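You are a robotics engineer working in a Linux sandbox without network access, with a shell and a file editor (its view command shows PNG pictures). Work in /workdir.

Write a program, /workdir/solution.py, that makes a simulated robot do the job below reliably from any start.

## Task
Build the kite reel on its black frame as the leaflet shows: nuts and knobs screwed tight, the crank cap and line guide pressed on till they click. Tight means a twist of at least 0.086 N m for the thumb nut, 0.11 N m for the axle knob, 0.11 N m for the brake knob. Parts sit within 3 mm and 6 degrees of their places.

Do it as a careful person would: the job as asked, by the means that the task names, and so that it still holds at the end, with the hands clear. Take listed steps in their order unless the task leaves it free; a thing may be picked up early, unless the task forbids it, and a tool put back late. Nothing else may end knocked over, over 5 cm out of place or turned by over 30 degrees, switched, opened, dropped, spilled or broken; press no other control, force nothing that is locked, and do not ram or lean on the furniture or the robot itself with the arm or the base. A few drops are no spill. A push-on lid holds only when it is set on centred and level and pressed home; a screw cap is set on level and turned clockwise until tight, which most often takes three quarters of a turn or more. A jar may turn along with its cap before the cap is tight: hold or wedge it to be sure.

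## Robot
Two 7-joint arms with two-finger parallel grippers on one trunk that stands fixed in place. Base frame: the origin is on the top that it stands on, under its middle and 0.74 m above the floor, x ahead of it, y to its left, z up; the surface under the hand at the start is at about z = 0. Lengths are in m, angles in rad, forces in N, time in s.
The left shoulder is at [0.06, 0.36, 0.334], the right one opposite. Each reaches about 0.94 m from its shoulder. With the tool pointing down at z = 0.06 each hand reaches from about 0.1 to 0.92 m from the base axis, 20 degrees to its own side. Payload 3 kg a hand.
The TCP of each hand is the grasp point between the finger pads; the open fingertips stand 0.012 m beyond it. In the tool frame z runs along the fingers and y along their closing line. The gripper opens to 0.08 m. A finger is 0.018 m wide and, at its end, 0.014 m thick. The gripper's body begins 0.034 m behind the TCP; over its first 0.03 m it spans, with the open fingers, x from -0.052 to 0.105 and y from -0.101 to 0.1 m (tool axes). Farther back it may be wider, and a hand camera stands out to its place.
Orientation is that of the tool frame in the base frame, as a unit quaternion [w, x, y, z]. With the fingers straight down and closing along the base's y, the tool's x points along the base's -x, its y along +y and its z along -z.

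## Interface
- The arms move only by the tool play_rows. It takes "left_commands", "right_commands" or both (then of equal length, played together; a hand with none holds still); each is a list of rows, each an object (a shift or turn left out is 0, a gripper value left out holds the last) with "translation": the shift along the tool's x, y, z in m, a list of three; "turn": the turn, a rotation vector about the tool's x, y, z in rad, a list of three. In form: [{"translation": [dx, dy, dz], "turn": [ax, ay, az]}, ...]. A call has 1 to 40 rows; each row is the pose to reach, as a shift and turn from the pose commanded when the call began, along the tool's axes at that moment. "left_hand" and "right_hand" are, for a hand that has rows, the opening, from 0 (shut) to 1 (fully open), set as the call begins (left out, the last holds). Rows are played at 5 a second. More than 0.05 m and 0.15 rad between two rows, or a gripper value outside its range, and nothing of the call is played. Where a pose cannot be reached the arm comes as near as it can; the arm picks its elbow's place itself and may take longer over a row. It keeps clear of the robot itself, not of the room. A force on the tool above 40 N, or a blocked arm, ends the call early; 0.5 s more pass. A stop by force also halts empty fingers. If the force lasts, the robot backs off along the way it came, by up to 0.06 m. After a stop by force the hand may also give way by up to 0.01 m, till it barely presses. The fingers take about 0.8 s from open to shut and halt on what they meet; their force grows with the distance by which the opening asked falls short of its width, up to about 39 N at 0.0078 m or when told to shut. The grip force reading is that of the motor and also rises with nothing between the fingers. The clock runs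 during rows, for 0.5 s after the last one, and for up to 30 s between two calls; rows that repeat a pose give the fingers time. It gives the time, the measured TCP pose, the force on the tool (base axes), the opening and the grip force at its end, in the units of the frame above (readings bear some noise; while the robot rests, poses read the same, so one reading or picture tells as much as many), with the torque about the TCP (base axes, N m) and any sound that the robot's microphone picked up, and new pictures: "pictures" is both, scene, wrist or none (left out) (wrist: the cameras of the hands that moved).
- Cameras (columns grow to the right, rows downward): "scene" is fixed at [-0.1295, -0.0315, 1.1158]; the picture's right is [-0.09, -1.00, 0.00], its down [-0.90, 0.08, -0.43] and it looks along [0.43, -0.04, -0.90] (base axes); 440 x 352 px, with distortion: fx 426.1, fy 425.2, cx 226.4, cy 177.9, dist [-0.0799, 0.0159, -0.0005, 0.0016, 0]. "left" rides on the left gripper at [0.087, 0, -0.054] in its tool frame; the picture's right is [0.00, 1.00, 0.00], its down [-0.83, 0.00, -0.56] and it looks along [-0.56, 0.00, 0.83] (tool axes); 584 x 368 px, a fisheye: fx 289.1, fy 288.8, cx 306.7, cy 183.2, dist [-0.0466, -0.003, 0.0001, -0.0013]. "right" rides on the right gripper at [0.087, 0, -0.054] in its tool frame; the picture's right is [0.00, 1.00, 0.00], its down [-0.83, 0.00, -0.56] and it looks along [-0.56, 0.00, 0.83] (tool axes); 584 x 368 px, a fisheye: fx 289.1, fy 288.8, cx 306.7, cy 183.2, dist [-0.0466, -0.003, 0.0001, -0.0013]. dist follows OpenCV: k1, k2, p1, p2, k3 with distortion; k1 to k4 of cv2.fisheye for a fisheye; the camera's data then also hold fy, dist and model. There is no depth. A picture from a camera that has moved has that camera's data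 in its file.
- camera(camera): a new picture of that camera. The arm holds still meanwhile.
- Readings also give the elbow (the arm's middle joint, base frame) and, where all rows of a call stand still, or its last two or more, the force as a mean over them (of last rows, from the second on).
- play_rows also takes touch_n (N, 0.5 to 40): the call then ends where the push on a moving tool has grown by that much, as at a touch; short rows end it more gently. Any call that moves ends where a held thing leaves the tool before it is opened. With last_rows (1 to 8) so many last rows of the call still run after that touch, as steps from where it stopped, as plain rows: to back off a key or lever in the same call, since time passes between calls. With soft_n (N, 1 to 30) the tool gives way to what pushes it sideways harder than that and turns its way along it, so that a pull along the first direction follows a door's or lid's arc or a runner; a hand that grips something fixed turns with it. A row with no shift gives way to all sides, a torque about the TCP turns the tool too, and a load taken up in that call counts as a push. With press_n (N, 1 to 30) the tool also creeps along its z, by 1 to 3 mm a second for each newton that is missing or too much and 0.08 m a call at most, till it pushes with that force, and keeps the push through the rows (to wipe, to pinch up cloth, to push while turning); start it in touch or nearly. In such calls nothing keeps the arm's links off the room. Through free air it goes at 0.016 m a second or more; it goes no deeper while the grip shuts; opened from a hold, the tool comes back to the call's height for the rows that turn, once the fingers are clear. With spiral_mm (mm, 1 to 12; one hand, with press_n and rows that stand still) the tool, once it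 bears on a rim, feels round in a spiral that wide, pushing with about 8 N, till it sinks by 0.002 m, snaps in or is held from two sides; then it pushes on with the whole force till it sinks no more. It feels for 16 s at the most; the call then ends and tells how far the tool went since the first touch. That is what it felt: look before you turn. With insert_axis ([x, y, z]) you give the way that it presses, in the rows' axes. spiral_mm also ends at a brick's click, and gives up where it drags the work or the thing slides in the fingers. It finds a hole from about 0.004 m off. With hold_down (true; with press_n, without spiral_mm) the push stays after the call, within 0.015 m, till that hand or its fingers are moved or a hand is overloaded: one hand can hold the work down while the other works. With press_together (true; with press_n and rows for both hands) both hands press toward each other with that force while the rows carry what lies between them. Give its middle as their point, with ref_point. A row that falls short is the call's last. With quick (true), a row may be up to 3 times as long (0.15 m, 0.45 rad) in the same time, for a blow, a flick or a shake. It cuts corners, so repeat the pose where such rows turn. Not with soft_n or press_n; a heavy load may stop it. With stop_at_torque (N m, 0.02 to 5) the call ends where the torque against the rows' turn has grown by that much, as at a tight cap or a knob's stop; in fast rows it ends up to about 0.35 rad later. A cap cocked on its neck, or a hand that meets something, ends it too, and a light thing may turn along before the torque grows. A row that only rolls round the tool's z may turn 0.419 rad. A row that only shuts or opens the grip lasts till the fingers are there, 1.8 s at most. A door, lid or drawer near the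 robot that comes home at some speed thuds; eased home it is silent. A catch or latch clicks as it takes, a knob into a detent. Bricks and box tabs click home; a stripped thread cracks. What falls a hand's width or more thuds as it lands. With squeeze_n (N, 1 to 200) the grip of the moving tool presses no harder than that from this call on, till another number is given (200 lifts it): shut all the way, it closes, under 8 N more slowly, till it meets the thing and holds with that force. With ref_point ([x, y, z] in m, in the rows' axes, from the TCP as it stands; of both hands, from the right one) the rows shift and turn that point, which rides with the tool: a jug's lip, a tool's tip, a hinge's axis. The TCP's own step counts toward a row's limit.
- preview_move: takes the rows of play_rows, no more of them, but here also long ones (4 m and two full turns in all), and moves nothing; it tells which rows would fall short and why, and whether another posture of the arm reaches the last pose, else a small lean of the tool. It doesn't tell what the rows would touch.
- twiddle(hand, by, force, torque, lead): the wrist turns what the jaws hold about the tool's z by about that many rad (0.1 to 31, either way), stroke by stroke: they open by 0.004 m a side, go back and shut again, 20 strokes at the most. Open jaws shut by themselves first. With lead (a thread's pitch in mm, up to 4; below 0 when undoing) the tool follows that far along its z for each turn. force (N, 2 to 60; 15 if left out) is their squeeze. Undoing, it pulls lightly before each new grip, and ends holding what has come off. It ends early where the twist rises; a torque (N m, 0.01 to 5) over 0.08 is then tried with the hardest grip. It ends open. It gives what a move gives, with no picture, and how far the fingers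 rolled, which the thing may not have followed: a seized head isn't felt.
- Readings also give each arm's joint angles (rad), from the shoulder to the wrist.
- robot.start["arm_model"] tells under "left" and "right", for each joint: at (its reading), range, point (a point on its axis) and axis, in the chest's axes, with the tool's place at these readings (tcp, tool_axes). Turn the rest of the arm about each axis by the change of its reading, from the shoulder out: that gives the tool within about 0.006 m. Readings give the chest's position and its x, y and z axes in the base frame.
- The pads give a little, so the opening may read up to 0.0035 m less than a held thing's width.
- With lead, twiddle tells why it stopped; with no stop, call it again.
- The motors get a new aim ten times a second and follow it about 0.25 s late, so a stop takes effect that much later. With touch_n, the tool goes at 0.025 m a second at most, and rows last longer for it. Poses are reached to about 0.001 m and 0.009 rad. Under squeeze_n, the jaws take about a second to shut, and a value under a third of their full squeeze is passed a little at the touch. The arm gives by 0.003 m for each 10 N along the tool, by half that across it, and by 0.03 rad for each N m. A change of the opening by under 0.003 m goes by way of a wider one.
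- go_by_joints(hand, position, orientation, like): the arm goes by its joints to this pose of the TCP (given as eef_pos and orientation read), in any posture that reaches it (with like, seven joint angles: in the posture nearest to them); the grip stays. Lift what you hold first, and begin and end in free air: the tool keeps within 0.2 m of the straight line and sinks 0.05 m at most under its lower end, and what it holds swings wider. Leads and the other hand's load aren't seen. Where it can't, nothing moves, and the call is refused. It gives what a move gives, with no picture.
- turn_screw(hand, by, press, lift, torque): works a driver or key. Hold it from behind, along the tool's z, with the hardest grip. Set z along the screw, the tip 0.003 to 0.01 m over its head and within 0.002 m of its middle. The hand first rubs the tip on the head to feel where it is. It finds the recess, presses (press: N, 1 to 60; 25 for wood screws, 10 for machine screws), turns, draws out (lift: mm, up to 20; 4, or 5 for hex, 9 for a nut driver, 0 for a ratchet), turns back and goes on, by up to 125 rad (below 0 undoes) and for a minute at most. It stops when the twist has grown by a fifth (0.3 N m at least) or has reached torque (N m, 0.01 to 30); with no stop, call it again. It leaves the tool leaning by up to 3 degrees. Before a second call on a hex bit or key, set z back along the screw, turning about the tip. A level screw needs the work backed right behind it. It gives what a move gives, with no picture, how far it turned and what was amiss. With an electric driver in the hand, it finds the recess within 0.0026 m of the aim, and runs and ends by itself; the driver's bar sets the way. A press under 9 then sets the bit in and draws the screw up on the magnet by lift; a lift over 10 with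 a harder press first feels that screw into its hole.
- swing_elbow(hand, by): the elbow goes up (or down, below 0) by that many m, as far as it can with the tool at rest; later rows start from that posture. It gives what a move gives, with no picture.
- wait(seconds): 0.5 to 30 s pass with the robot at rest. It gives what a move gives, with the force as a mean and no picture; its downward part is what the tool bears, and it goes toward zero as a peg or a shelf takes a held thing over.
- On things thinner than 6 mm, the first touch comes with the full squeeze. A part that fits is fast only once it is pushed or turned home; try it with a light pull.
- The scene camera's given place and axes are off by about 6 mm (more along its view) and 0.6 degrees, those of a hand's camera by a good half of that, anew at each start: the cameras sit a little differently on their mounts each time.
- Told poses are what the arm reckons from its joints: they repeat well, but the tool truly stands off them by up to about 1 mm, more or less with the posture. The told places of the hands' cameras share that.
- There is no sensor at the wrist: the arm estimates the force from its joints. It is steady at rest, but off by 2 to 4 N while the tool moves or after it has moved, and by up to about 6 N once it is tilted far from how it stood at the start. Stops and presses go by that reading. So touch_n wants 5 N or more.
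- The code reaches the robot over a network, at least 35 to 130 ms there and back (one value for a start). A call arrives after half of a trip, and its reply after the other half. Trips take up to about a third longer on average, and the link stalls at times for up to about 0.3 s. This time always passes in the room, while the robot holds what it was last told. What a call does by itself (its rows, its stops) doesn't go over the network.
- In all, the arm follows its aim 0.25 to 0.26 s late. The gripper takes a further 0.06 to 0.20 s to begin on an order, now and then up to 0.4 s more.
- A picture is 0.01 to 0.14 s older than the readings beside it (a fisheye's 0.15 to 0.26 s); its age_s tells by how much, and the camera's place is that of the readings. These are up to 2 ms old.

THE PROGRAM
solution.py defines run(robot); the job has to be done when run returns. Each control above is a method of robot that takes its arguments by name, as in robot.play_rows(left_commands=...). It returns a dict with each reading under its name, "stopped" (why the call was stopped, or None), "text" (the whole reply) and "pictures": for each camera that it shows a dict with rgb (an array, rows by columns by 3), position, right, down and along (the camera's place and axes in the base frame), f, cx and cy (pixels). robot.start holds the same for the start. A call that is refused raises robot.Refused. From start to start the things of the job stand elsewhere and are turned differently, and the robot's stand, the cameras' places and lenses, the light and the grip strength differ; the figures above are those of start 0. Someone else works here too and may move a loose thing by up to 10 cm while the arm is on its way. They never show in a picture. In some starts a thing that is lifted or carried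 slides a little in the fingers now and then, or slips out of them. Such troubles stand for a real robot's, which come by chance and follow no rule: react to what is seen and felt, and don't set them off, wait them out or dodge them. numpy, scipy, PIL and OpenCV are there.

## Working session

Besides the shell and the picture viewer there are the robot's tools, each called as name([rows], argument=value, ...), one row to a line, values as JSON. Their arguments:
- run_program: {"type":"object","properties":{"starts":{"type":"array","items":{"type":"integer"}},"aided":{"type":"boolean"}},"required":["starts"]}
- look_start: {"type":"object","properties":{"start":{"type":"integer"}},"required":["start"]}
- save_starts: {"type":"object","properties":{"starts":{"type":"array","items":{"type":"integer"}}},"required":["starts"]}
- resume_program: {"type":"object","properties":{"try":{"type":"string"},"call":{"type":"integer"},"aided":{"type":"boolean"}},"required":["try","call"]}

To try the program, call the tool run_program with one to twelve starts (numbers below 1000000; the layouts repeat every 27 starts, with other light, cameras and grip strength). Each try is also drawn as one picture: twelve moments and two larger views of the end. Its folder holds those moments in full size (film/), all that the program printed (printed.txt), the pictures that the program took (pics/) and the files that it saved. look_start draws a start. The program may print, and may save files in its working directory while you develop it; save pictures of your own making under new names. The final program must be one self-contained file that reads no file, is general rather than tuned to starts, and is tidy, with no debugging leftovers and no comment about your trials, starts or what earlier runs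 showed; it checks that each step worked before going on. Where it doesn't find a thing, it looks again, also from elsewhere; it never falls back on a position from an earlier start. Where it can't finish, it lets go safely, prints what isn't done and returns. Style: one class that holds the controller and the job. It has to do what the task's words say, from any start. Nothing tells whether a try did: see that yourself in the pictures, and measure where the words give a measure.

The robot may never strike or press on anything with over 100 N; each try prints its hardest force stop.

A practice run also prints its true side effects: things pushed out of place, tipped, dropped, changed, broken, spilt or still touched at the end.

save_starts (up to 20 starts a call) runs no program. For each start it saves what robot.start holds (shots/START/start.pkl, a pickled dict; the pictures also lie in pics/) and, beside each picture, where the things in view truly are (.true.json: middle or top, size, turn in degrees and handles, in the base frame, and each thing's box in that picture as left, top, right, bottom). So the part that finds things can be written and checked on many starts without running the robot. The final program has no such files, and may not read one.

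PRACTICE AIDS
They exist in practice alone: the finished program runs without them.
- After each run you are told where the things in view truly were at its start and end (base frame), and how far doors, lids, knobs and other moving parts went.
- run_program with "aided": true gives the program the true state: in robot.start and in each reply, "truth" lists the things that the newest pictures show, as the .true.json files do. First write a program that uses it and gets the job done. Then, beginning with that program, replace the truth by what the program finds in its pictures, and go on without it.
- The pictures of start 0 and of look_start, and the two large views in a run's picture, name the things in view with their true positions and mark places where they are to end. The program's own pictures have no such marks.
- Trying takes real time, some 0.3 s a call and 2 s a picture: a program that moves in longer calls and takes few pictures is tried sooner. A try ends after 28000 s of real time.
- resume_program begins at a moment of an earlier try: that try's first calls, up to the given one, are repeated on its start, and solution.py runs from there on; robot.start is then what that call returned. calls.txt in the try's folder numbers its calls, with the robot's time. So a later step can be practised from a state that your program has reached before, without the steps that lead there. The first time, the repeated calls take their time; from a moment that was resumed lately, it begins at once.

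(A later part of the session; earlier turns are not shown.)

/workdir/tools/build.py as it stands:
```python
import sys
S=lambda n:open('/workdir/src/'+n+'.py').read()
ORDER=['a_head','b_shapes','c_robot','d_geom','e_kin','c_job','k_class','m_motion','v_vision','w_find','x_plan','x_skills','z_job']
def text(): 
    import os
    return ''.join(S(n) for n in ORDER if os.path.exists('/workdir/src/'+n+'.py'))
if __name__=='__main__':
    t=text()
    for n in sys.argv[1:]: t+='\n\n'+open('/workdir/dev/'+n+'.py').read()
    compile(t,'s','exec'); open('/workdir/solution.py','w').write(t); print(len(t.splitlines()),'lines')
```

run_program(starts=[0,2,14,16], aided=true)

```text
start 0: the program crashed; ended at 88 s after 50 calls; force stops 0; side effects: none; picture: runs/026_start0/film.png
truly, at the start (base frame, m): reel spacer middle [0.451, -0.102, 0.005], turned -179.0 degrees; studded flange middle [0.429, 0.158, 0.022], turned -86.0 degrees; line spool middle [0.254, 0.297, 0.013], turned -49.0 degrees; crank flange middle [0.42, -0.374, 0.023], turned 40.0 degrees; ball bearing middle [0.445, 0.366, 0.004], turned -153.0 degrees; ball bearing middle [0.497, -0.064, 0.004], turned 21.0 degrees; crank grip middle [0.244, -0.064, 0.017], turned -37.0 degrees; thumb nut middle [0.25, -0.182, 0.009], turned 112.0 degrees; thumb nut middle [0.408, -0.221, 0.009], turned -7.0 degrees; thumb nut middle [0.409, -0.514, 0.009], turned -22.0 degrees; axle knob middle [0.527, -0.573, 0.01], turned -166.0 degrees; brake knob middle [0.332, -0.597, 0.011], turned -93.0 degrees; crank cap middle [0.224, 0.156, 0.006], turned 74.0 degrees; line guide middle [0.228, -0.108, 0.02], turned 159.0 degrees; leaflet middle [0.646, -0.096, 0.133], turned -90.0 degrees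; reel frame middle [0.335, -0.107, 0.048], turned -90.0 degrees
truly, at the end (base frame, m): reel spacer middle [0.451, -0.102, 0.005], turned -179.0 degrees; studded flange middle [0.429, 0.158, 0.022], turned -86.0 degrees; line spool middle [0.254, 0.297, 0.013], turned -49.0 degrees; crank flange middle [0.42, -0.374, 0.023], turned 40.0 degrees; ball bearing middle [0.445, 0.366, 0.004], turned -153.0 degrees; ball bearing middle [0.497, -0.064, 0.004], turned 21.0 degrees; crank grip middle [0.244, -0.064, 0.017], turned -37.0 degrees; thumb nut middle [0.25, -0.182, 0.009], turned 112.0 degrees; thumb nut middle [0.408, -0.221, 0.009], turned -7.0 degrees; thumb nut middle [0.409, -0.514, 0.009], turned -22.0 degrees; axle knob middle [0.527, -0.573, 0.01], turned -166.0 degrees; brake knob middle [0.332, -0.597, 0.011], turned -93.0 degrees; crank cap middle [0.224, 0.156, 0.006], turned 74.0 degrees; line guide middle [0.228, -0.108, 0.02], turned 159.0 degrees; reel frame middle [0.335, -0.107, 0.048], turned -90.0 degrees; leaflet middle [0.646, -0.096, 0.133], turned -90.0 degrees
Traceback (most recent call last):
  File "solution.py", line 1547, in run
    b.get_ready(); b.save(-1)
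    ~~~~~~~~~~~^^
  File "solution.py", line 1488, in get_ready
    super().get_ready()
    ~~~~~~~~~~~~~~~~~^^
  File "solution.py", line 1335, in get_ready
    self.calibrate(hand)
    ~~~~~~~~~~~~~~^^^^^^
  File "solution.py", line 1485, in calibrate
    super().calibrate(hand); t = self.true('reel frame', self.frame)
    ~~~~~~~~~~~~~~~~~^^^^^^
  File "solution.py", line 1312, in calibrate
    pose, worth = self.fit([view], solids, pose, [0.01, 0.01, 0.004, 0.03, 0.01, 0.01], cover, 4.0)
                  ~~~~~~~~^^^^^^^^^^^^^^^^^^^^^^^^^^^^^^^^^^^^^^^^^^^^^^^^^^^^^^^^^^^^^^^^^^^^^^^^^
  File "solution.py", line 1496, in fit
    log('    fit', sys._getframe(1).f_code.co_name, [getattr(v, 'n', 0) for v in views], (p - pose)[:4] * 1000, round(w, 2))
    ~~~^^^^^^^^^^^^^^^^^^^^^^^^^^^^^^^^^^^^^^^^^^^^^^^^^^^^^^^^^^^^^^^^^^^^^^^^^^^^^^^^^^^^^^^^^^^^^^^^^^^^^^^^^^^^^^^^^^^^^
  File "solution.py", line 1450, in log
    print(*a, file=LOG, flush=True)
    ~~~~~^^^^^^^^^^^^^^^^^^^^^^^^^^
TypeError: print() got an unexpected keyword argument 'file'

During handling of the above exception, another exception occurred:

Traceback (most recent call last):
  File "solution.py", line 1556, in run
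    log(traceback.format_exc()); sys.stdout.write(f'FAILED step {i} {e!r} {b.at()}\n')
    ~~~^^^^^^^^^^^^^^^^^^^^^^^^
  File "solution.py", line 1450, in log
    print(*a, file=LOG, flush=True)
    ~~~~~^^^^^^^^^^^^^^^^^^^^^^^^^^
TypeError: print() got an unexpected keyword argument 'file'

start 2: the program crashed; ended at 87 s after 50 calls; force stops 0; side effects: none; picture: runs/026_start2/film.png
truly, at the start (base frame, m): studded flange middle [0.342, 0.111, 0.022], turned 7.0 degrees; line spool middle [0.496, 0.334, 0.013], turned -6.0 degrees; crank flange middle [0.338, -0.452, 0.023], turned 91.0 degrees; ball bearing middle [0.274, -0.194, 0.004], turned -12.0 degrees; ball bearing middle [0.412, -0.556, 0.004], turned -85.0 degrees; crank grip middle [0.156, -0.195, 0.017], turned -31.0 degrees; thumb nut middle [0.177, -0.24, 0.009], turned 70.0 degrees; thumb nut middle [0.486, -0.419, 0.009], turned -177.0 degrees; thumb nut middle [0.216, -0.283, 0.009], turned 62.0 degrees; axle knob middle [0.514, -0.595, 0.01], turned 171.0 degrees; brake knob middle [0.307, -0.606, 0.011], turned -31.0 degrees; crank cap middle [0.263, -0.125, 0.006], turned 111.0 degrees; line guide middle [0.076, -0.056, 0.02], turned -5.0 degrees; leaflet middle [0.601, -0.129, 0.133], turned -91.0 degrees; reel frame middle [0.335, -0.207, 0.048], turned -90.0 degrees
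truly, at the end (base frame, m): reel spacer middle [0.073, 0.155, 0.005], turned 68.0 degrees; studded flange middle [0.342, 0.111, 0.022], turned 7.0 degrees; line spool middle [0.496, 0.334, 0.013], turned -6.0 degrees; crank flange middle [0.338, -0.452, 0.023], turned 91.0 degrees; ball bearing middle [0.274, -0.194, 0.004], turned -12.0 degrees; ball bearing middle [0.412, -0.556, 0.004], turned -85.0 degrees; crank grip middle [0.156, -0.195, 0.017], turned -31.0 degrees; thumb nut middle [0.177, -0.24, 0.009], turned 70.0 degrees; thumb nut middle [0.486, -0.419, 0.009], turned -177.0 degrees; thumb nut middle [0.216, -0.283, 0.009], turned 62.0 degrees; axle knob middle [0.514, -0.595, 0.01], turned 171.0 degrees; brake knob middle [0.307, -0.606, 0.011], turned -31.0 degrees; crank cap middle [0.263, -0.125, 0.006], turned 111.0 degrees; line guide middle [0.076, -0.056, 0.02], turned -5.0 degrees; reel frame middle [0.335, -0.207, 0.048], turned -90.0 degrees; leaflet middle [0.601, -0.129, 0.133], turned -91.0 degrees
Traceback (most recent call last):
  File "solution.py", line 1547, in run
    b.get_ready(); b.save(-1)
    ~~~~~~~~~~~^^
  File "solution.py", line 1488, in get_ready
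    super().get_ready()
    ~~~~~~~~~~~~~~~~~^^
  File "solution.py", line 1335, in get_ready
    self.calibrate(hand)
    ~~~~~~~~~~~~~~^^^^^^
  File "solution.py", line 1485, in calibrate
    super().calibrate(hand); t = self.true('reel frame', self.frame)
    ~~~~~~~~~~~~~~~~~^^^^^^
  File "solution.py", line 1312, in calibrate
    pose, worth = self.fit([view], solids, pose, [0.01, 0.01, 0.004, 0.03, 0.01, 0.01], cover, 4.0)
                  ~~~~~~~~^^^^^^^^^^^^^^^^^^^^^^^^^^^^^^^^^^^^^^^^^^^^^^^^^^^^^^^^^^^^^^^^^^^^^^^^^
  File "solution.py", line 1496, in fit
    log('    fit', sys._getframe(1).f_code.co_name, [getattr(v, 'n', 0) for v in views], (p - pose)[:4] * 1000, round(w, 2))
    ~~~^^^^^^^^^^^^^^^^^^^^^^^^^^^^^^^^^^^^^^^^^^^^^^^^^^^^^^^^^^^^^^^^^^^^^^^^^^^^^^^^^^^^^^^^^^^^^^^^^^^^^^^^^^^^^^^^^^^^^
  File "solution.py", line 1450, in log
    print(*a, file=LOG, flush=True)
    ~~~~~^^^^^^^^^^^^^^^^^^^^^^^^^^
TypeError: print() got an unexpected keyword argument 'file'

During handling of the above exception, another exception occurred:

Traceback (most recent call last):
  File "solution.py", line 1556, in run
    log(traceback.format_exc()); sys.stdout.write(f'FAILED step {i} {e!r} {b.at()}\n')
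    ~~~^^^^^^^^^^^^^^^^^^^^^^^^
  File "solution.py", line 1450, in log
    print(*a, file=LOG, flush=True)
    ~~~~~^^^^^^^^^^^^^^^^^^^^^^^^^^
TypeError: print() got an unexpected keyword argument 'file'

start 14: the program crashed; ended at 93 s after 53 calls; force stops 0; side effects: none; picture: runs/026_start14/film.png
truly, at the start (base frame, m): studded flange middle [0.21, 0.491, 0.022], turned 106.0 degrees; line spool middle [0.422, 0.504, 0.013], turned -89.0 degrees; crank flange middle [0.138, -0.212, 0.023], turned 99.0 degrees; ball bearing middle [0.212, 0.111, 0.004], turned 145.0 degrees; ball bearing middle [0.399, -0.052, 0.004], turned 96.0 degrees; crank grip middle [0.204, 0.155, 0.017], turned -144.0 degrees; thumb nut middle [0.406, 0.067, 0.009], turned -73.0 degrees; thumb nut middle [0.403, 0.023, 0.009], turned -116.0 degrees; axle knob middle [0.296, -0.205, 0.01], turned -90.0 degrees; brake knob middle [0.296, -0.104, 0.011], turned 24.0 degrees; crank cap middle [0.357, 0.288, 0.006], turned 83.0 degrees; line guide middle [0.234, -0.052, 0.02], turned 102.0 degrees; leaflet middle [0.565, 0.172, 0.133], turned -83.0 degrees; reel frame middle [0.285, 0.143, 0.048], turned -90.0 degrees
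truly, at the end (base frame, m): reel spacer middle [0.144, 0.155, 0.005], turned -3.0 degrees; studded flange middle [0.21, 0.491, 0.022], turned 106.0 degrees; line spool middle [0.422, 0.504, 0.013], turned -89.0 degrees; crank flange middle [0.138, -0.212, 0.023], turned 99.0 degrees; ball bearing middle [0.212, 0.111, 0.004], turned 145.0 degrees; ball bearing middle [0.399, -0.052, 0.004], turned 96.0 degrees; crank grip middle [0.204, 0.155, 0.017], turned -144.0 degrees; thumb nut middle [0.406, 0.067, 0.009], turned -73.0 degrees; thumb nut middle [0.1, 0.077, 0.009], turned 65.0 degrees; thumb nut middle [0.403, 0.023, 0.009], turned -116.0 degrees; axle knob middle [0.296, -0.205, 0.01], turned -90.0 degrees; brake knob middle [0.296, -0.104, 0.011], turned 24.0 degrees; crank cap middle [0.357, 0.288, 0.006], turned 83.0 degrees; line guide middle [0.234, -0.052, 0.02], turned 102.0 degrees; reel frame middle [0.285, 0.143, 0.048], turned -90.0 degrees; leaflet middle [0.565, 0.172, 0.133], turned -83.0 degrees
Traceback (most recent call last):
  File "solution.py", line 1547, in run
    b.get_ready(); b.save(-1)
    ~~~~~~~~~~~^^
  File "solution.py", line 1488, in get_ready
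    super().get_ready()
    ~~~~~~~~~~~~~~~~~^^
  File "solution.py", line 1335, in get_ready
    self.calibrate(hand)
    ~~~~~~~~~~~~~~^^^^^^
  File "solution.py", line 1485, in calibrate
    super().calibrate(hand); t = self.true('reel frame', self.frame)
    ~~~~~~~~~~~~~~~~~^^^^^^
  File "solution.py", line 1312, in calibrate
    pose, worth = self.fit([view], solids, pose, [0.01, 0.01, 0.004, 0.03, 0.01, 0.01], cover, 4.0)
                  ~~~~~~~~^^^^^^^^^^^^^^^^^^^^^^^^^^^^^^^^^^^^^^^^^^^^^^^^^^^^^^^^^^^^^^^^^^^^^^^^^
  File "solution.py", line 1496, in fit
    log('    fit', sys._getframe(1).f_code.co_name, [getattr(v, 'n', 0) for v in views], (p - pose)[:4] * 1000, round(w, 2))
    ~~~^^^^^^^^^^^^^^^^^^^^^^^^^^^^^^^^^^^^^^^^^^^^^^^^^^^^^^^^^^^^^^^^^^^^^^^^^^^^^^^^^^^^^^^^^^^^^^^^^^^^^^^^^^^^^^^^^^^^^
  File "solution.py", line 1450, in log
    print(*a, file=LOG, flush=True)
    ~~~~~^^^^^^^^^^^^^^^^^^^^^^^^^^
TypeError: print() got an unexpected keyword argument 'file'

During handling of the above exception, another exception occurred:

Traceback (most recent call last):
  File "solution.py", line 1556, in run
    log(traceback.format_exc()); sys.stdout.write(f'FAILED step {i} {e!r} {b.at()}\n')
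    ~~~^^^^^^^^^^^^^^^^^^^^^^^^
  File "solution.py", line 1450, in log
    print(*a, file=LOG, flush=True)
    ~~~~~^^^^^^^^^^^^^^^^^^^^^^^^^^
TypeError: print() got an unexpected keyword argument 'file'

start 16: the program crashed; ended at 93 s after 50 calls; force stops 0; side effects: none; picture: runs/026_start16/film.png
truly, at the start (base frame, m): reel spacer middle [0.182, 0.5, 0.005], turned 135.0 degrees; studded flange middle [0.315, 0.328, 0.022], turned 26.0 degrees; line spool middle [0.31, 0.495, 0.013], turned -90.0 degrees; crank flange middle [0.525, -0.227, 0.023], turned -99.0 degrees; ball bearing middle [0.187, 0.031, 0.004], turned -130.0 degrees; ball bearing middle [0.417, 0.03, 0.004], turned -6.0 degrees; crank grip middle [0.435, 0.569, 0.017], turned -139.0 degrees; thumb nut middle [0.211, -0.047, 0.009], turned 51.0 degrees; thumb nut middle [0.074, -0.15, 0.009], turned -10.0 degrees; thumb nut middle [0.257, -0.379, 0.009], turned -166.0 degrees; axle knob middle [0.212, -0.13, 0.01], turned 108.0 degrees; brake knob middle [0.311, -0.305, 0.011], turned -117.0 degrees; crank cap middle [0.111, 0.13, 0.006], turned -177.0 degrees; line guide middle [0.067, 0.2, 0.02], turned 107.0 degrees; leaflet middle [0.555, 0.144, 0.133], turned -90.0 degrees; reel frame middle [0.285, 0.043, 0.048], turned -90.0 degrees
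truly, at the end (base frame, m): reel spacer middle [0.182, 0.5, 0.005], turned 135.0 degrees; studded flange middle [0.315, 0.328, 0.022], turned 26.0 degrees; line spool middle [0.31, 0.495, 0.013], turned -90.0 degrees; crank flange middle [0.525, -0.227, 0.023], turned -99.0 degrees; ball bearing middle [0.187, 0.031, 0.004], turned -130.0 degrees; ball bearing middle [0.417, 0.03, 0.004], turned -6.0 degrees; crank grip middle [0.435, 0.569, 0.017], turned -139.0 degrees; thumb nut middle [0.211, -0.047, 0.009], turned 51.0 degrees; thumb nut middle [0.074, -0.15, 0.009], turned -10.0 degrees; thumb nut middle [0.257, -0.379, 0.009], turned -166.0 degrees; axle knob middle [0.212, -0.13, 0.01], turned 108.0 degrees; brake knob middle [0.311, -0.305, 0.011], turned -117.0 degrees; crank cap middle [0.111, 0.13, 0.006], turned -177.0 degrees; line guide middle [0.067, 0.2, 0.02], turned 107.0 degrees; reel frame middle [0.285, 0.043, 0.048], turned -90.0 degrees; leaflet middle [0.555, 0.144, 0.133], turned -90.0 degrees
Traceback (most recent call last):
  File "solution.py", line 1547, in run
    b.get_ready(); b.save(-1)
    ~~~~~~~~~~~^^
  File "solution.py", line 1488, in get_ready
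    super().get_ready()
    ~~~~~~~~~~~~~~~~~^^
  File "solution.py", line 1335, in get_ready
    self.calibrate(hand)
    ~~~~~~~~~~~~~~^^^^^^
  File "solution.py", line 1485, in calibrate
    super().calibrate(hand); t = self.true('reel frame', self.frame)
    ~~~~~~~~~~~~~~~~~^^^^^^
  File "solution.py", line 1312, in calibrate
    pose, worth = self.fit([view], solids, pose, [0.01, 0.01, 0.004, 0.03, 0.01, 0.01], cover, 4.0)
                  ~~~~~~~~^^^^^^^^^^^^^^^^^^^^^^^^^^^^^^^^^^^^^^^^^^^^^^^^^^^^^^^^^^^^^^^^^^^^^^^^^
  File "solution.py", line 1496, in fit
    log('    fit', sys._getframe(1).f_code.co_name, [getattr(v, 'n', 0) for v in views], (p - pose)[:4] * 1000, round(w, 2))
    ~~~^^^^^^^^^^^^^^^^^^^^^^^^^^^^^^^^^^^^^^^^^^^^^^^^^^^^^^^^^^^^^^^^^^^^^^^^^^^^^^^^^^^^^^^^^^^^^^^^^^^^^^^^^^^^^^^^^^^^^
  File "solution.py", line 1450, in log
    print(*a, file=LOG, flush=True)
    ~~~~~^^^^^^^^^^^^^^^^^^^^^^^^^^
TypeError: print() got an unexpected keyword argument 'file'

During handling of the above exception, another exception occurred:

Traceback (most recent call last):
  File "solution.py", line 1556, in run
    log(traceback.format_exc()); sys.stdout.write(f'FAILED step {i} {e!r} {b.at()}\n')
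    ~~~^^^^^^^^^^^^^^^^^^^^^^^^
  File "solution.py", line 1450, in log
    print(*a, file=LOG, flush=True)
    ~~~~~^^^^^^^^^^^^^^^^^^^^^^^^^^
TypeError: print() got an unexpected keyword argument 'file'
```

```bash
cd /workdir; sed -i "s/    print(\*a, file=LOG, flush=True)/    LOG.write(' '.join(map(str, a)) + '\\\\n'); LOG.flush()/" dev/proxy.py; sed -n 1,6p dev/proxy.py; python3 tools/build.py proxy full
```

```text
import pickle, sys, os
np.set_printoptions(precision=2, suppress=True, linewidth=170)
LOG = open('log.txt', 'w')
def log(*a):
    LOG.write(' '.join(map(str, a)) + '\n'); LOG.flush()
class Proxy:
1556 lines
```

run_program(starts=[0,2,14,16], aided=true)

```text
start 0: the program ran to its end; ended at 829 s after 619 calls; force stops 0; side effects: none; picture: runs/027_start0/film.png
truly, at the start (base frame, m): reel spacer middle [0.451, -0.102, 0.005], turned -179.0 degrees; studded flange middle [0.429, 0.158, 0.022], turned -86.0 degrees; line spool middle [0.254, 0.297, 0.013], turned -49.0 degrees; crank flange middle [0.42, -0.374, 0.023], turned 40.0 degrees; ball bearing middle [0.445, 0.366, 0.004], turned -153.0 degrees; ball bearing middle [0.497, -0.064, 0.004], turned 21.0 degrees; crank grip middle [0.244, -0.064, 0.017], turned -37.0 degrees; thumb nut middle [0.25, -0.182, 0.009], turned 112.0 degrees; thumb nut middle [0.408, -0.221, 0.009], turned -7.0 degrees; thumb nut middle [0.409, -0.514, 0.009], turned -22.0 degrees; axle knob middle [0.527, -0.573, 0.01], turned -166.0 degrees; brake knob middle [0.332, -0.597, 0.011], turned -93.0 degrees; crank cap middle [0.224, 0.156, 0.006], turned 74.0 degrees; line guide middle [0.228, -0.108, 0.02], turned 159.0 degrees; leaflet middle [0.646, -0.096, 0.133], turned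 -90.0 degrees; reel frame middle [0.335, -0.107, 0.048], turned -90.0 degrees
truly, at the end (base frame, m): studded flange middle [0.334, -0.06, 0.052], turned -85.0 degrees; line spool middle [0.335, -0.059, 0.047], turned -63.0 degrees; crank flange middle [0.334, -0.059, 0.083], turned -85.0 degrees; ball bearing middle [0.335, -0.06, 0.049], turned -146.0 degrees; ball bearing middle [0.334, -0.06, 0.073], turned 123.0 degrees; crank grip middle [0.189, -0.045, 0.017], turned 101.0 degrees; thumb nut middle [0.25, -0.182, 0.009], turned 112.0 degrees; thumb nut middle [0.408, -0.221, 0.009], turned -7.0 degrees; thumb nut middle [0.409, -0.514, 0.009], turned -22.0 degrees; axle knob middle [0.527, -0.573, 0.01], turned -166.0 degrees; brake knob middle [0.332, -0.597, 0.011], turned -93.0 degrees; crank cap middle [0.224, 0.156, 0.006], turned 74.0 degrees; line guide middle [0.181, -0.135, 0.02], turned -180.0 degrees
done #619 t829 r754

start 2: the program ran to its end; ended at 2014 s after 1638 calls; force stops 0; side effects: none; picture: runs/027_start2/film.png
truly, at the start (base frame, m): studded flange middle [0.342, 0.111, 0.022], turned 7.0 degrees; line spool middle [0.496, 0.334, 0.013], turned -6.0 degrees; crank flange middle [0.338, -0.452, 0.023], turned 91.0 degrees; ball bearing middle [0.274, -0.194, 0.004], turned -12.0 degrees; ball bearing middle [0.412, -0.556, 0.004], turned -85.0 degrees; crank grip middle [0.156, -0.195, 0.017], turned -31.0 degrees; thumb nut middle [0.177, -0.24, 0.009], turned 70.0 degrees; thumb nut middle [0.486, -0.419, 0.009], turned -177.0 degrees; thumb nut middle [0.216, -0.283, 0.009], turned 62.0 degrees; axle knob middle [0.514, -0.595, 0.01], turned 171.0 degrees; brake knob middle [0.307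, -0.606, 0.011], turned -31.0 degrees; crank cap middle [0.263, -0.125, 0.006], turned 111.0 degrees; line guide middle [0.076, -0.056, 0.02], turned -5.0 degrees; leaflet middle [0.601, -0.129, 0.133], turned -91.0 degrees; reel frame middle [0.335, -0.207, 0.048], turned -90.0 degrees
truly, at the end (base frame, m): studded flange middle [0.335, -0.16, 0.052], turned 26.0 degrees; line spool middle [0.335, -0.16, 0.047], turned -36.0 degrees; crank flange middle [0.335, -0.161, 0.083], turned -94.0 degrees; ball bearing middle [0.335, -0.16, 0.073], turned -78.0 degrees; crank grip middle [0.156, -0.195, 0.017], turned -31.0 degrees; thumb nut middle [0.177, -0.24, 0.009], turned 70.0 degrees; thumb nut middle [0.486, -0.419, 0.009], turned -177.0 degrees; thumb nut middle [0.216, -0.283, 0.009], turned 62.0 degrees; axle knob middle [0.514, -0.595, 0.01], turned 171.0 degrees; brake knob middle [0.307, -0.606, 0.011], turned -31.0 degrees; crank cap middle [0.199, -0.141, 0.006], turned 125.0 degrees; line guide middle [0.076, -0.056, 0.02], turned -5.0 degrees; small hub middle [0.26, 0.76, 0.02], turned -80.0 degrees; large petal middle [0.249, 0.934, 0.029], turned -90.0 degrees; large petal middle [0.334, 0.934, 0.029], turned -90.0 degrees
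done #1638 t2014 r1931

start 14: the program ran to its end; ended at 1982 s after 1630 calls; force stops 0; side effects: none; picture: runs/027_start14/film.png
truly, at the start (base frame, m): studded flange middle [0.21, 0.491, 0.022], turned 106.0 degrees; line spool middle [0.422, 0.504, 0.013], turned -89.0 degrees; crank flange middle [0.138, -0.212, 0.023], turned 99.0 degrees; ball bearing middle [0.212, 0.111, 0.004], turned 145.0 degrees; ball bearing middle [0.399, -0.052, 0.004], turned 96.0 degrees; crank grip middle [0.204, 0.155, 0.017], turned -144.0 degrees; thumb nut middle [0.406, 0.067, 0.009], turned -73.0 degrees; thumb nut middle [0.403, 0.023, 0.009], turned -116.0 degrees; axle knob middle [0.296, -0.205, 0.01], turned -90.0 degrees; brake knob middle [0.296, -0.104, 0.011], turned 24.0 degrees; crank cap middle [0.357, 0.288, 0.006], turned 83.0 degrees; line guide middle [0.234, -0.052, 0.02], turned 102.0 degrees; leaflet middle [0.565, 0.172, 0.133], turned -83.0 degrees; reel frame middle [0.285, 0.143, 0.048], turned -90.0 degrees
truly, at the end (base frame, m): studded flange middle [0.285, 0.19, 0.052], turned 30.0 degrees; crank flange middle [0.284, 0.191, 0.083], turned -90.0 degrees; ball bearing middle [0.284, 0.191, 0.078], turned 45.0 degrees; crank grip middle [0.361, 0.38, 0.017], turned -145.0 degrees; thumb nut middle [0.406, 0.067, 0.009], turned -73.0 degrees; thumb nut middle [0.403, 0.023, 0.009], turned -116.0 degrees; axle knob middle [0.296, -0.205, 0.01], turned -90.0 degrees; brake knob middle [0.296, -0.104, 0.011], turned 24.0 degrees; crank cap middle [0.381, 0.281, 0.006], turned 70.0 degrees; line guide middle [0.234, -0.052, 0.02], turned 102.0 degrees
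done #1621 t1982 r1584

start 16: the program ran to its end; ended at 692 s after 523 calls; force stops 0; side effects: none; picture: runs/027_start16/film.png
truly, at the start (base frame, m): reel spacer middle [0.182, 0.5, 0.005], turned 135.0 degrees; studded flange middle [0.315, 0.328, 0.022], turned 26.0 degrees; line spool middle [0.31, 0.495, 0.013], turned -90.0 degrees; crank flange middle [0.525, -0.227, 0.023], turned -99.0 degrees; ball bearing middle [0.187, 0.031, 0.004], turned -130.0 degrees; ball bearing middle [0.417, 0.03, 0.004], turned -6.0 degrees; crank grip middle [0.435, 0.569, 0.017], turned -139.0 degrees; thumb nut middle [0.211, -0.047, 0.009], turned 51.0 degrees; thumb nut middle [0.074, -0.15, 0.009], turned -10.0 degrees; thumb nut middle [0.257, -0.379, 0.009], turned -166.0 degrees; axle knob middle [0.212, -0.13, 0.01], turned 108.0 degrees; brake knob middle [0.311, -0.305, 0.011], turned -117.0 degrees; crank cap middle [0.111, 0.13, 0.006], turned -177.0 degrees; line guide middle [0.067, 0.2, 0.02], turned 107.0 degrees; leaflet middle [0.555, 0.144, 0.133], turned -90.0 degrees; reel frame middle [0.285, 0.043, 0.048], turned -90.0 degrees
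truly, at the end (base frame, m): studded flange middle [0.285, 0.089, 0.052], turned 25.0 degrees; line spool middle [0.285, 0.089, 0.047], turned 172.0 degrees; crank flange middle [0.285, 0.089, 0.083], turned -96.0 degrees; ball bearing middle [0.285, 0.089, 0.049], turned -105.0 degrees; ball bearing middle [0.285, 0.089, 0.078], turned -20.0 degrees; crank grip middle [0.435, 0.569, 0.017], turned -139.0 degrees; thumb nut middle [0.211, -0.047, 0.009], turned 51.0 degrees; thumb nut middle [0.074, -0.15, 0.009], turned -10.0 degrees; thumb nut middle [0.257, -0.379, 0.009], turned -166.0 degrees; axle knob middle [0.212, -0.13, 0.01], turned 108.0 degrees; brake knob middle [0.311, -0.305, 0.011], turned -117.0 degrees; crank cap middle [0.111, 0.13, 0.006], turned -177.0 degrees; line guide middle [0.067, 0.2, 0.02], turned 107.0 degrees
done #523 t692 r559
```

```bash
cd /workdir; grep -v '^   #' runs/027_start0/log.txt | cut -c1-230 | head -120
```

```text
    fit calibrate [50] [-1.71 -1.53  4.47 -8.72] 0.73
    fit calibrate [54] [-1.18 -0.19  2.21 -4.34] 0.58
    fit calibrate [59] [-0.9  -0.85  2.92  0.24] 0.56
    fit calibrate [64] [ 0.52 -3.17  3.15 -7.79] 0.61
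    fit calibrate [70] [ 0.31  3.75  4.46 -9.18] 0.66
    fit calibrate [76] [ 1.89  0.93  4.27 -7.44] 0.78
calibrated right [ 0.59  0.38  5.71  1.33  8.11 -4.4 ] [335.46 -61.09   0.    -0.33   0.     0.  ] ([0.335, -0.107, 0.048], -90.0) #76 t118 r101
    fit calibrate [83] [-0.01 -0.17  1.13 -3.33] 0.81
    fit calibrate [87] [-0.16  0.47  0.99 -2.89] 0.8
    fit calibrate [92] [-0.05  0.03  1.29 -0.14] 0.77
    fit calibrate [97] [-0.01  1.52  1.42 -2.9 ] 0.75
    fit calibrate [104] [ 0.11 -0.63  1.4  -2.85] 0.77
    fit calibrate [110] [ 0.86  0.36  1.12 -1.55] 0.83
calibrated left [-3.03 -0.04  0.12  2.68  7.61  0.42] [334.88 -60.29   0.     0.76   0.     0.  ] ([0.335, -0.107, 0.048], -90.0) #110 t163 r133
ready ['stand', 'leaflet'] [('bearing', 445, 366, np.float64(1.3)), ('crank cap', 225, 155, np.float64(1.2)), ('crank grip', 245, -66, np.float64(1.3)), ('spool', 256, 295, np.float64(1.0)), ('thumb nut', 409, -223, np.float64(1.3
saved -1 110
 pick crank grip [245.25 -65.65   0.     0.  ] left yaw -135 lean 0.0 open 0.034 #110 t163 r146
    fit pick [118, 122] [-0.    0.58  1.02  0.  ] 0.95
    fit seen_in_hand [127] [0.39 0.25 0.   0.  ] 0.71
    in hand [-1.04  0.1  29.78] (array([-0.23,  0.45, 12.8 ]), 0)
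  held [244.48 -64.23   0.     0.  ] ([0.245, -0.065, 0.018], -35.0) offset [-0.08  0.   29.78] seen [-1.04  0.1  29.78] w 0.0191 #129 t196 r169
 put aside #129 t196 r169
!! Trying again: the crank grip slipped out of the fingers. File "solution.py", line 1112, in check_grip
 pick bearing [497.84 -65.51   0.     0.  ] right yaw -15 lean 0.0 open 0.036 #133 t204 r176
    fit pick [143, 147] [-0.05  0.09 -0.62  0.  ] 0.69
    fit seen_in_hand [153] [0.31 0.26 0.   0.  ] 0.64
    in hand [-0.34 -0.63 15.22] (array([ 1.  ,  0.24, 10.6 ]), 0)
  held [497.76 -64.92  -0.     0.  ] ([0.497, -0.065, 0.004], 29.0) offset [ 0.16  0.   15.22] seen [-0.34 -0.63 15.22] w 0.0202 #155 t233 r197
 put aside #155 t233 r197
!! Trying again: the bearing slipped out of the fingers. File "solution.py", line 1112, in check_grip
 pick line guide [ 228.68 -109.01    0.   1210.  ] left yaw -21 lean 0.0 open 0.036 #174 t260 r229
    fit pick [185, 189] [ 0.04 -0.08  1.57  2.9 ] 0.8
    fit seen_in_hand [201] [-0.45 -0.2   0.    0.  ] 0.63
    in hand [ 0.74 -0.34 25.63] (array([ 0.4 , -0.15,  7.2 ]), 0)
  held [ 227.92 -108.46    0.   1222.9 ] ([0.228, -0.108, 0.02], 160.0) offset [ 0.39  0.   25.63] seen [ 0.74 -0.34 25.63] w 0.0216 #203 t298 r254
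 put aside #203 t298 r254
  lower to -4.0 foot 1.6
 pick bearing [415.38 -14.2    0.     0.  ] left yaw -15 lean 0.0 open 0.036 #212 t311 r269
    fit pick [220, 224] [-0.23 -0.    0.76  0.  ] 0.75
    fit seen_in_hand [230] [ 0.38 -0.29  0.    0.  ] 0.67
    in hand [-0.27 -0.18 14.54] (array([-0.48,  0.21, 11.3 ]), 179)
  held [413.35 -14.87   0.     0.  ] ([0.414, -0.015, 0.004], -29.0) offset [ 0.17  0.   14.54] seen [-0.27 -0.18 14.54] w 0.0202 #232 t334 r286
 put aside #232 t334 r286
  lower to -4.0 foot 0.3
saved 0 240
== step 0 spacer #240 t344 r297
 pick spacer [ 451.77 -102.06    0.      0.  ] left yaw -15 lean 0.0 open 0.036 #240 t344 r298
    fit pick [248, 252] [-0.03  0.13  0.74  0.  ] 0.89
    fit seen_in_hand [258] [ 0.21 -0.16  0.    0.  ] 0.9
    in hand [-0.9  -0.1  13.96] (array([-0.71, -0.72,  9.7 ]), 0)
  held [ 451.05 -101.6     0.      0.  ] ([0.451, -0.102, 0.005], -179.0) offset [-0.66  0.   13.96] seen [-0.9  -0.1  13.96] w 0.0202 #260 t368 r315
    fit seen_in_hand [270] [ 0.09 -0.27  0.    0.  ] 0.93
    in hand [-0.75 -0.27 13.96] (array([-0.73,  0.13,  9.8 ]), 0)
    fit measure_post [266, 270] [0.53 0.03 0.52 0.  ] 0.55
  post axle [0.53 0.03 0.52 0.  ] #270 t376 r323
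  lower to 42.5 foot 42.0
    fit measure_fitted [281, 285] [ 0.13 -0.49  1.37  0.  ] 0.75
  fitted spacer [  1.37 751.62] [334.88 -60.29  20.  ] ([0.336, -0.06, 0.025], [0.02, 0.03], -138.0, 0) #285 t394 r335
saved 1 285
== step 1 studded flange #285 t394 r335
    fit measure_post [296, 300] [-0.82 -0.58  0.79  0.  ] 0.61
  post axle [ 0.18 -0.58  0.79  0.  ] #300 t418 r349
 pick studded flange [ 428.34  157.43    0.   1120.  ] right yaw 4 lean 0.0 open 0.041 #300 t418 r349
    fit pick [308, 312] [ -0.13   0.05  -1.   -10.76] 0.73
    fit seen_in_hand [318] [0.17 0.4  0.   0.  ] 0.56
    in hand [ 0.18 -0.61 25.1 ] (array([0.68, 0.44, 2.1 ]), 0)
  held [ 429.42  156.99   -0.   1109.24] ([0.429, 0.157, 0.022], -87.0) offset [ 0.31  0.   25.1 ] seen [ 0.18 -0.61 25.1 ] w 0.0335 #320 t441 r366
    fit seen_in_hand [324] [0.04 0.18 0.   0.  ] 0.57
    in hand [ 0.27 -0.82 25.1 ] (array([0.5, 0.3, 2.9]), 0)
  lower to 29.8 foot 30.9
    fit measure_fitted [335, 339] [ 0.35  0.29 -0.57  0.  ] 0.69
  fitted studded flange [ -0.57 690.57] [334.88 -60.29  30.  ] ([0.335, -0.06, 0.052], [0.03, 0.074], -90.0, 0) #339 t464 r386
saved 2 339
== step 0.046 bearing #339 t464 r386
 pick bearing [445.21 365.42   0.     0.  ] left yaw 15 lean 0.0 open 0.036 #339 t464 r388
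    fit pick [349, 353] [-0.23 -0.26  0.55  0.  ] 0.7
    fit seen_in_hand [359] [-0.26 -0.2   0.    0.  ] 0.67
    in hand [ 0.47 -0.13 14.46] (array([-0.33, -0.08, 11.  ]), 0)
  held [444.52 365.82   0.     0.  ] ([0.445, 0.366, 0.004], -152.0) offset [ 0.17  0.   14.45] seen [ 0.47 -0.13 14.46] w 0.0202 #361 t494 r406
    fit seen_in_hand [371] [-0.26 -0.17  0.    0.  ] 0.71
    in hand [ 0.43 -0.17 14.45] (array([ 0.04, -0.41, 11.8 ]), 0)
    fit measure_post [367, 371] [-0.07  0.13  0.86  0.  ] 0.78
  post axle [-0.07  0.13  0.86  0.  ] #371 t503 r416
  lower to 46.9 foot 49.6
    fit measure_fitted [381, 385] [-0.1   0.37  0.5   0.  ] 0.75
  fitted bearing [  0.5 747.6] [334.88 -60.29  46.  ] ([0.335, -0.06, 0.05], [0.046, 0.053], -166.0, 0) #385 t520 r432
saved 3 385
== step 3 spool #385 t520 r432
    fit measure_reel [393] [-0.21 -0.46 -0.12  4.89] 0.56
  reel right [335.67 -60.75] 180.5 [([0.335, -0.06, 0.052], -180.0)] #393 t535 r440
    fit measure_post [400, 404] [-0.03 -0.7  -0.59  7.03] 0.7
  post studs [-0.03  0.3  -0.59  0.  ] #404 t544 r447
 pick spool [255.71 294.69   0.     0.  ] right yaw 30 lean 0.0 open 0.029 #404 t544 r447
    fit pick [414, 418] [ 0.01  0.43 -1.13  0.  ] 0.83
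    fit seen_in_hand [424] [-0.24  0.39  0.    0.  ] 0.73
    in hand [ 0.09 49.73 27.53] (array([ 0.45, 50.14, 13.31]), 0)
  held [254.6  296.56  -0.     0.  ] ([0.255, 0.295, 0.013], -49.0) offset [-0.05 51.5  27.53] seen [ 0.09 49.73 27.53] w 0.0133 #426 t572 r466
    fit seen_in_hand [430] [0.51 0.22 0.   0.  ] 0.67
    in hand [-0.16 49.65 27.54] (array([-0.22, 49.79, 13.71]), 0)
  lower to 30.4 foot 66.9
  lower to 30.4 foot 32.0
    fit measure_fitted [443, 447] [ 0.31  0.48 -1.17  0.  ] 0.9
  fitted spool [ -1.17 904.36] [335.67 -60.75  34.  ] ([0.337, -0.06, 0.047], [0.034, 0.06], -66.0, 0) #447 t615 r538
saved 4 447
== step 4 crank flange #447 t615 r538
    fit measure_reel [452] [ 0.13 -0.51 -0.32 21.17] 0.54
  reel right [336.8  -61.26] 182.0 [([0.336, -0.06, 0.052], -179.0)] #452 t621 r543
    fit measure_post [459, 463] [ 0.1  -0.5  -1.14  8.96] 0.51
  post studs [ 0.1   0.5  -1.14  0.  ] #463 t630 r551
 pick crank flange [ 421.45 -377.6     0.   5410.  ] right yaw 120 lean 0.0 open 0.048 #463 t630 r551
    fit pick [471, 475] [ 0.14 -0.13 -0.85  4.9 ] 0.76
    fit seen_in_hand [481] [-0.4  -0.06  0.    0.  ] 0.61
    in hand [-0.32  0.38 18.05] (array([-1.05, -0.15, -5.8 ]), 0)
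  held [ 419.8  -375.21   -0.   5404.9 ] ([0.42, -0.374, 0.023], 40.0) offset [-0.17  0.   18.05] seen [-0.32  0.38 18.05] w 0.0328 #483 t658 r574
    fit seen_in_hand [487] [ 0.03 -0.02  0.    0.  ] 0.3
    in hand [-1.35 -0.86 18.06] (array([-1.57, -0.3 , -6.1 ]), 0)
!! Trying again: the crank flange slid in the fingers. File "solution.py", line 1114, in check_grip
 put aside #488 t668 r585
  lower to -4.0 foot -1.0
== step 4 crank flange #498 t681 r599
```

```bash
cd /workdir; for s in 2 14 16; do echo "=== $s"; grep -E '^(==|!!| pick| put| search|ready|  fitted|   REFUSED|calib)' runs/027_start$s/log.txt | cut -c1-200 | head -50; done
```

```text
=== 2
calibrated right [ 1.42 -2.88 -4.77 -2.23 -0.21  3.48] [ 335.98 -160.02    0.     -2.74    0.      0.  ] ([0.335, -0.207, 0.048], -90.0) #74 t120 r103
calibrated left [ 2.31 -1.36 -1.71 -6.24  7.84  1.42] [ 335.06 -160.36    0.      0.21    0.      0.  ] ([0.335, -0.207, 0.048], -90.0) #106 t162 r133
ready ['stand', 'leaflet'] [('spool', 496, 333, np.float64(1.4)), ('bearing', 275, -194, np.float64(1.5)), ('crank grip', 154, -195, np.float64(1.0)), ('thumb nut', 177, -240, np.float64(1.2)), ('line
 pick bearing [ 274.58 -194.46    0.      0.  ] left yaw 0 lean 0.0 open 0.036 #106 t162 r148
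 put aside #132 t204 r178
 pick bearing [440. -80.   0.  -4.] left yaw 0 lean 0.0 open 0.036 #140 t214 r188
 put aside #159 t236 r205
 pick crank cap [ 264.27 -124.15    0.      0.  ] left yaw -15 lean 0.0 open 0.03 #167 t246 r215
 put aside #193 t275 r236
 pick bearing [442.46 -80.57  -0.     0.  ] left yaw 0 lean 0.0 open 0.036 #202 t287 r247
 put aside #222 t310 r263
 pick bearing [440. -80.   0.   0.] left yaw 0 lean 0.0 open 0.036 #230 t319 r274
 put aside #249 t341 r290
 pick bearing [440. -80.   0.   0.] left yaw 0 lean 0.0 open 0.036 #257 t350 r300
 put aside #276 t372 r315
 pick bearing [440.   -80.     0.     0.01] left yaw 0 lean 0.0 open 0.036 #284 t382 r325
 put aside #308 t406 r342
 pick bearing [440.   -80.     0.     0.01] left yaw 0 lean 0.0 open 0.036 #316 t416 r352
 put aside #336 t438 r367
 pick bearing [440.   -80.     0.     0.02] left yaw 0 lean 0.0 open 0.036 #344 t448 r376
 put aside #369 t474 r393
 pick bearing [440.   -80.     0.     0.02] left yaw 0 lean 0.0 open 0.036 #377 t484 r402
 put aside #397 t507 r417
 pick bearing [440.   -80.     0.     0.01] left yaw 0 lean 0.0 open 0.036 #405 t516 r427
 put aside #426 t540 r442
 pick bearing [440.   -80.     0.     0.01] left yaw 0 lean 0.0 open 0.036 #434 t549 r452
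 put aside #454 t572 r467
 pick bearing [440.   -80.     0.     0.01] left yaw 0 lean 0.0 open 0.036 #462 t582 r476
 put aside #488 t610 r494
 pick bearing [440.   -80.     0.     0.01] left yaw 0 lean 0.0 open 0.036 #496 t620 r504
 put aside #519 t645 r521
 pick bearing [440.   -80.     0.     0.01] left yaw 0 lean 0.0 open 0.036 #527 t654 r532
 put aside #546 t677 r550
 pick bearing [440.   -80.     0.     0.01] left yaw 0 lean 0.0 open 0.036 #554 t686 r561
 put aside #573 t708 r578
 pick bearing [440.   -80.     0.     0.01] left yaw 0 lean 0.0 open 0.036 #581 t718 r587
 put aside #606 t744 r606
 pick bearing [440. -80.   0.   0.] left yaw 0 lean 0.0 open 0.036 #614 t754 r616
 put aside #637 t779 r633
 pick bearing [440. -80.   0.  -0.] left yaw 0 lean 0.0 open 0.036 #645 t789 r643
 put aside #664 t811 r658
 pick bearing [440.   -80.     0.    -0.01] left yaw 0 lean 0.0 open 0.036 #672 t821 r670
 put aside #698 t848 r691
 pick bearing [440.   -80.     0.    -2.02] left yaw 0 lean 0.0 open 0.036 #706 t858 r702
 put aside #725 t880 r716
 pick bearing [440.   -80.     0.    -4.02] left yaw 0 lean 0.0 open 0.036 #733 t890 r725
 put aside #754 t913 r740
 pick bearing [440.   -80.     0.    -6.03] left yaw 0 lean 0.0 open 0.036 #762 t923 r749
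 put aside #781 t945 r765
 pick bearing [440.   -80.     0.    -8.03] left yaw 0 lean 0.0 open 0.036 #789 t954 r776
=== 14
calibrated right [-0.9  -2.1   5.14 -0.32 -0.42 -4.13] [283.99 189.57   0.     1.1    0.     0.  ] ([0.285, 0.143, 0.048], -90.0) #77 t121 r104
   REFUSED go_by_joints it found no way there; nothing moved
   REFUSED go_by_joints it found no way there; nothing moved
   REFUSED go_by_joints it found no way there; nothing moved
   REFUSED go_by_joints it found no way there; nothing moved
   REFUSED go_by_joints it found no way there; nothing moved
   REFUSED go_by_joints it found no way there; nothing moved
   REFUSED go_by_joints it found no way there; nothing moved
   REFUSED go_by_joints it found no way there; nothing moved
   REFUSED go_by_joints it found no way there; nothing moved
calibrated left [  1.    -1.17  -6.13 -13.68   5.99  -8.94] [285.33 190.13   0.     6.83   0.     0.  ] ([0.285, 0.143, 0.048], -90.0) #107 t170 r136
ready ['stand', 'leaflet'] [('thumb nut', 96, 75, np.float64(1.2)), ('spool', 418, 504, np.float64(1.3)), ('studded flange', 209, 489, np.float64(1.2)), ('line guide', 233, -52, np.float64(1.3)), ('be
 pick bearing [210.34 110.3   -0.     0.  ] right yaw 45 lean 0.0 open 0.029 #107 t170 r153
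 put aside #131 t217 r185
 pick crank grip [203.08 154.9    0.     0.  ] right yaw 0 lean 0.0 open 0.034 #139 t228 r195
 put aside #158 t249 r212
 pick crank cap [356.58 287.11   0.     0.  ] right yaw 0 lean 0.0 open 0.03 #168 t266 r231
 put aside #197 t303 r256
 pick crank cap [380. 280.   0.   0.] right yaw 0 lean 0.0 open 0.03 #205 t312 r265
 put aside #224 t334 r285
 pick crank cap [380. 280.   0.   2.] right yaw 0 lean 0.0 open 0.03 #232 t343 r294
 put aside #255 t367 r311
 pick crank cap [380. 280.   0.  -4.] right yaw 0 lean 0.0 open 0.03 #263 t377 r320
 put aside #289 t403 r336
 pick crank cap [380.   280.     0.    -0.01] right yaw 0 lean 0.0 open 0.03 #297 t413 r346
 put aside #317 t434 r361
 pick crank cap [380.   280.     0.     1.99] right yaw 0 lean 0.0 open 0.03 #325 t443 r370
 put aside #345 t465 r387
 pick crank cap [380.   280.     0.     3.99] right yaw 0 lean 0.0 open 0.03 #353 t474 r395
 put aside #376 t498 r410
 pick crank cap [380.   280.     0.    -2.01] right yaw 0 lean 0.0 open 0.03 #384 t508 r419
 put aside #404 t530 r434
 pick crank cap [380.   280.     0.    -0.01] right yaw 0 lean 0.0 open 0.03 #412 t539 r443
 put aside #431 t561 r458
 pick crank cap [380.   280.     0.     1.99] right yaw 0 lean 0.0 open 0.03 #439 t570 r466
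 put aside #461 t593 r481
 pick crank cap [380.   280.     0.    -4.01] right yaw 0 lean 0.0 open 0.03 #469 t603 r490
 put aside #495 t630 r508
 pick crank cap [380.   280.     0.    -2.01] right yaw 0 lean 0.0 open 0.03 #503 t639 r518
 put aside #523 t661 r536
 pick crank cap [380.   280.     0.    -0.01] right yaw 0 lean 0.0 open 0.03 #531 t671 r546
 put aside #557 t697 r565
 pick crank cap [380.   280.     0.     1.99] right yaw 0 lean 0.0 open 0.03 #565 t707 r575
 put aside #591 t734 r594
 pick crank cap [380.   280.     0.    -2.01] right yaw 0 lean 0.0 open 0.03 #599 t743 r604
 put aside #619 t765 r620
 pick crank cap [380.   280.     0.     3.99] right yaw 0 lean 0.0 open 0.03 #627 t775 r630
 put aside #653 t801 r648
 pick crank cap [380.   280.     0.     9.99] right yaw 0 lean 0.0 open 0.03 #661 t811 r659
 put aside #687 t837 r681
=== 16
calibrated right [ 0.92  0.99  2.25 -2.55 -3.21  0.7 ] [283.98  89.08   0.     4.35   0.     0.  ] ([0.285, 0.043, 0.048], -90.0) #75 t120 r100
calibrated left [ 2.5  -1.49 -1.38 -6.61  1.26 -2.06] [284.89  89.84   0.    -0.91   0.     0.  ] ([0.285, 0.043, 0.048], -90.0) #107 t162 r129
ready ['stand', 'leaflet'] [('crank grip', 436, 568, np.float64(1.3)), ('spool', 309, 495, np.float64(1.3)), ('spacer', 179, 500, np.float64(1.1)), ('axle knob', 211, -130, np.float64(1.3)), ('thumb n
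 pick bearing [184.91  31.46   0.     0.  ] right yaw -15 lean 0.0 open 0.036 #107 t162 r142
 put aside #130 t207 r173
== step 0 spacer #138 t218 r185
 pick spacer [179.21 499.96   0.     0.  ] left yaw 45 lean -0.6 open 0.029 #138 t218 r191
 put aside #161 t258 r217
 pick spacer [ 400.    120.      0.   2884.37] right yaw 0 lean 0.0 open 0.036 #170 t272 r232
  fitted spacer [  0.86 734.86] [284.89  89.84  20.  ] ([0.285, 0.089, 0.025], [0.02, 0.03], -35.0, 0) #224 t338 r280
== step 1 studded flange #224 t338 r280
 pick studded flange [315.65 327.39  -0.   980.  ] right yaw -4 lean 0.0 open 0.041 #235 t348 r288
  fitted studded flange [ -0.32 568.7 ] [284.89  89.84  30.  ] ([0.285, 0.089, 0.052], [0.03, 0.074], 25.0, 0) #282 t406 r332
== step 0.046 bearing #282 t406 r332
 pick bearing [380.56 179.96   0.     0.  ] right yaw 0 lean 0.0 open 0.036 #282 t406 r333
  fitted bearing [ -0.37 695.16] [284.89  89.84  46.  ] ([0.285, 0.091, 0.05], [0.046, 0.053], -105.0, 0) #335 t466 r389
== step 3 spool #335 t466 r389
 pick spool [309.29 487.4    0.     0.  ] left yaw 105 lean 0.0 open 0.029 #356 t494 r406
  fitted spool [ -0.08 929.48] [285.81  91.1   34.  ] ([0.286, 0.089, 0.047], [0.034, 0.06], 172.0, 0) #403 t549 r446
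== step 4 crank flange #403 t549 r446
 pick crank flange [ 524.3  -226.59    0.   2990.  ] right yaw -30 lean 0.0 open 0.048 #423 t576 r464
  fitted crank flange [ -0.06 729.93] [284.7   88.52  60.  ] ([0.285, 0.089, 0.083], [0.06, 0.106], -96.0, 0) #469 t631 r506
== step 0.07 bearing #469 t631 r506
 pick bearing [416.63  29.56   0.     0.  ] right yaw 15 lean 0.0 open 0.029 #469 t631 r506
  fitted bearing [  0.98 464.23] [284.7   88.52  70.  ] ([0.285, 0.089, 0.078], [0.071, 0.084], -20.0, 11) #519 t683 r553
```

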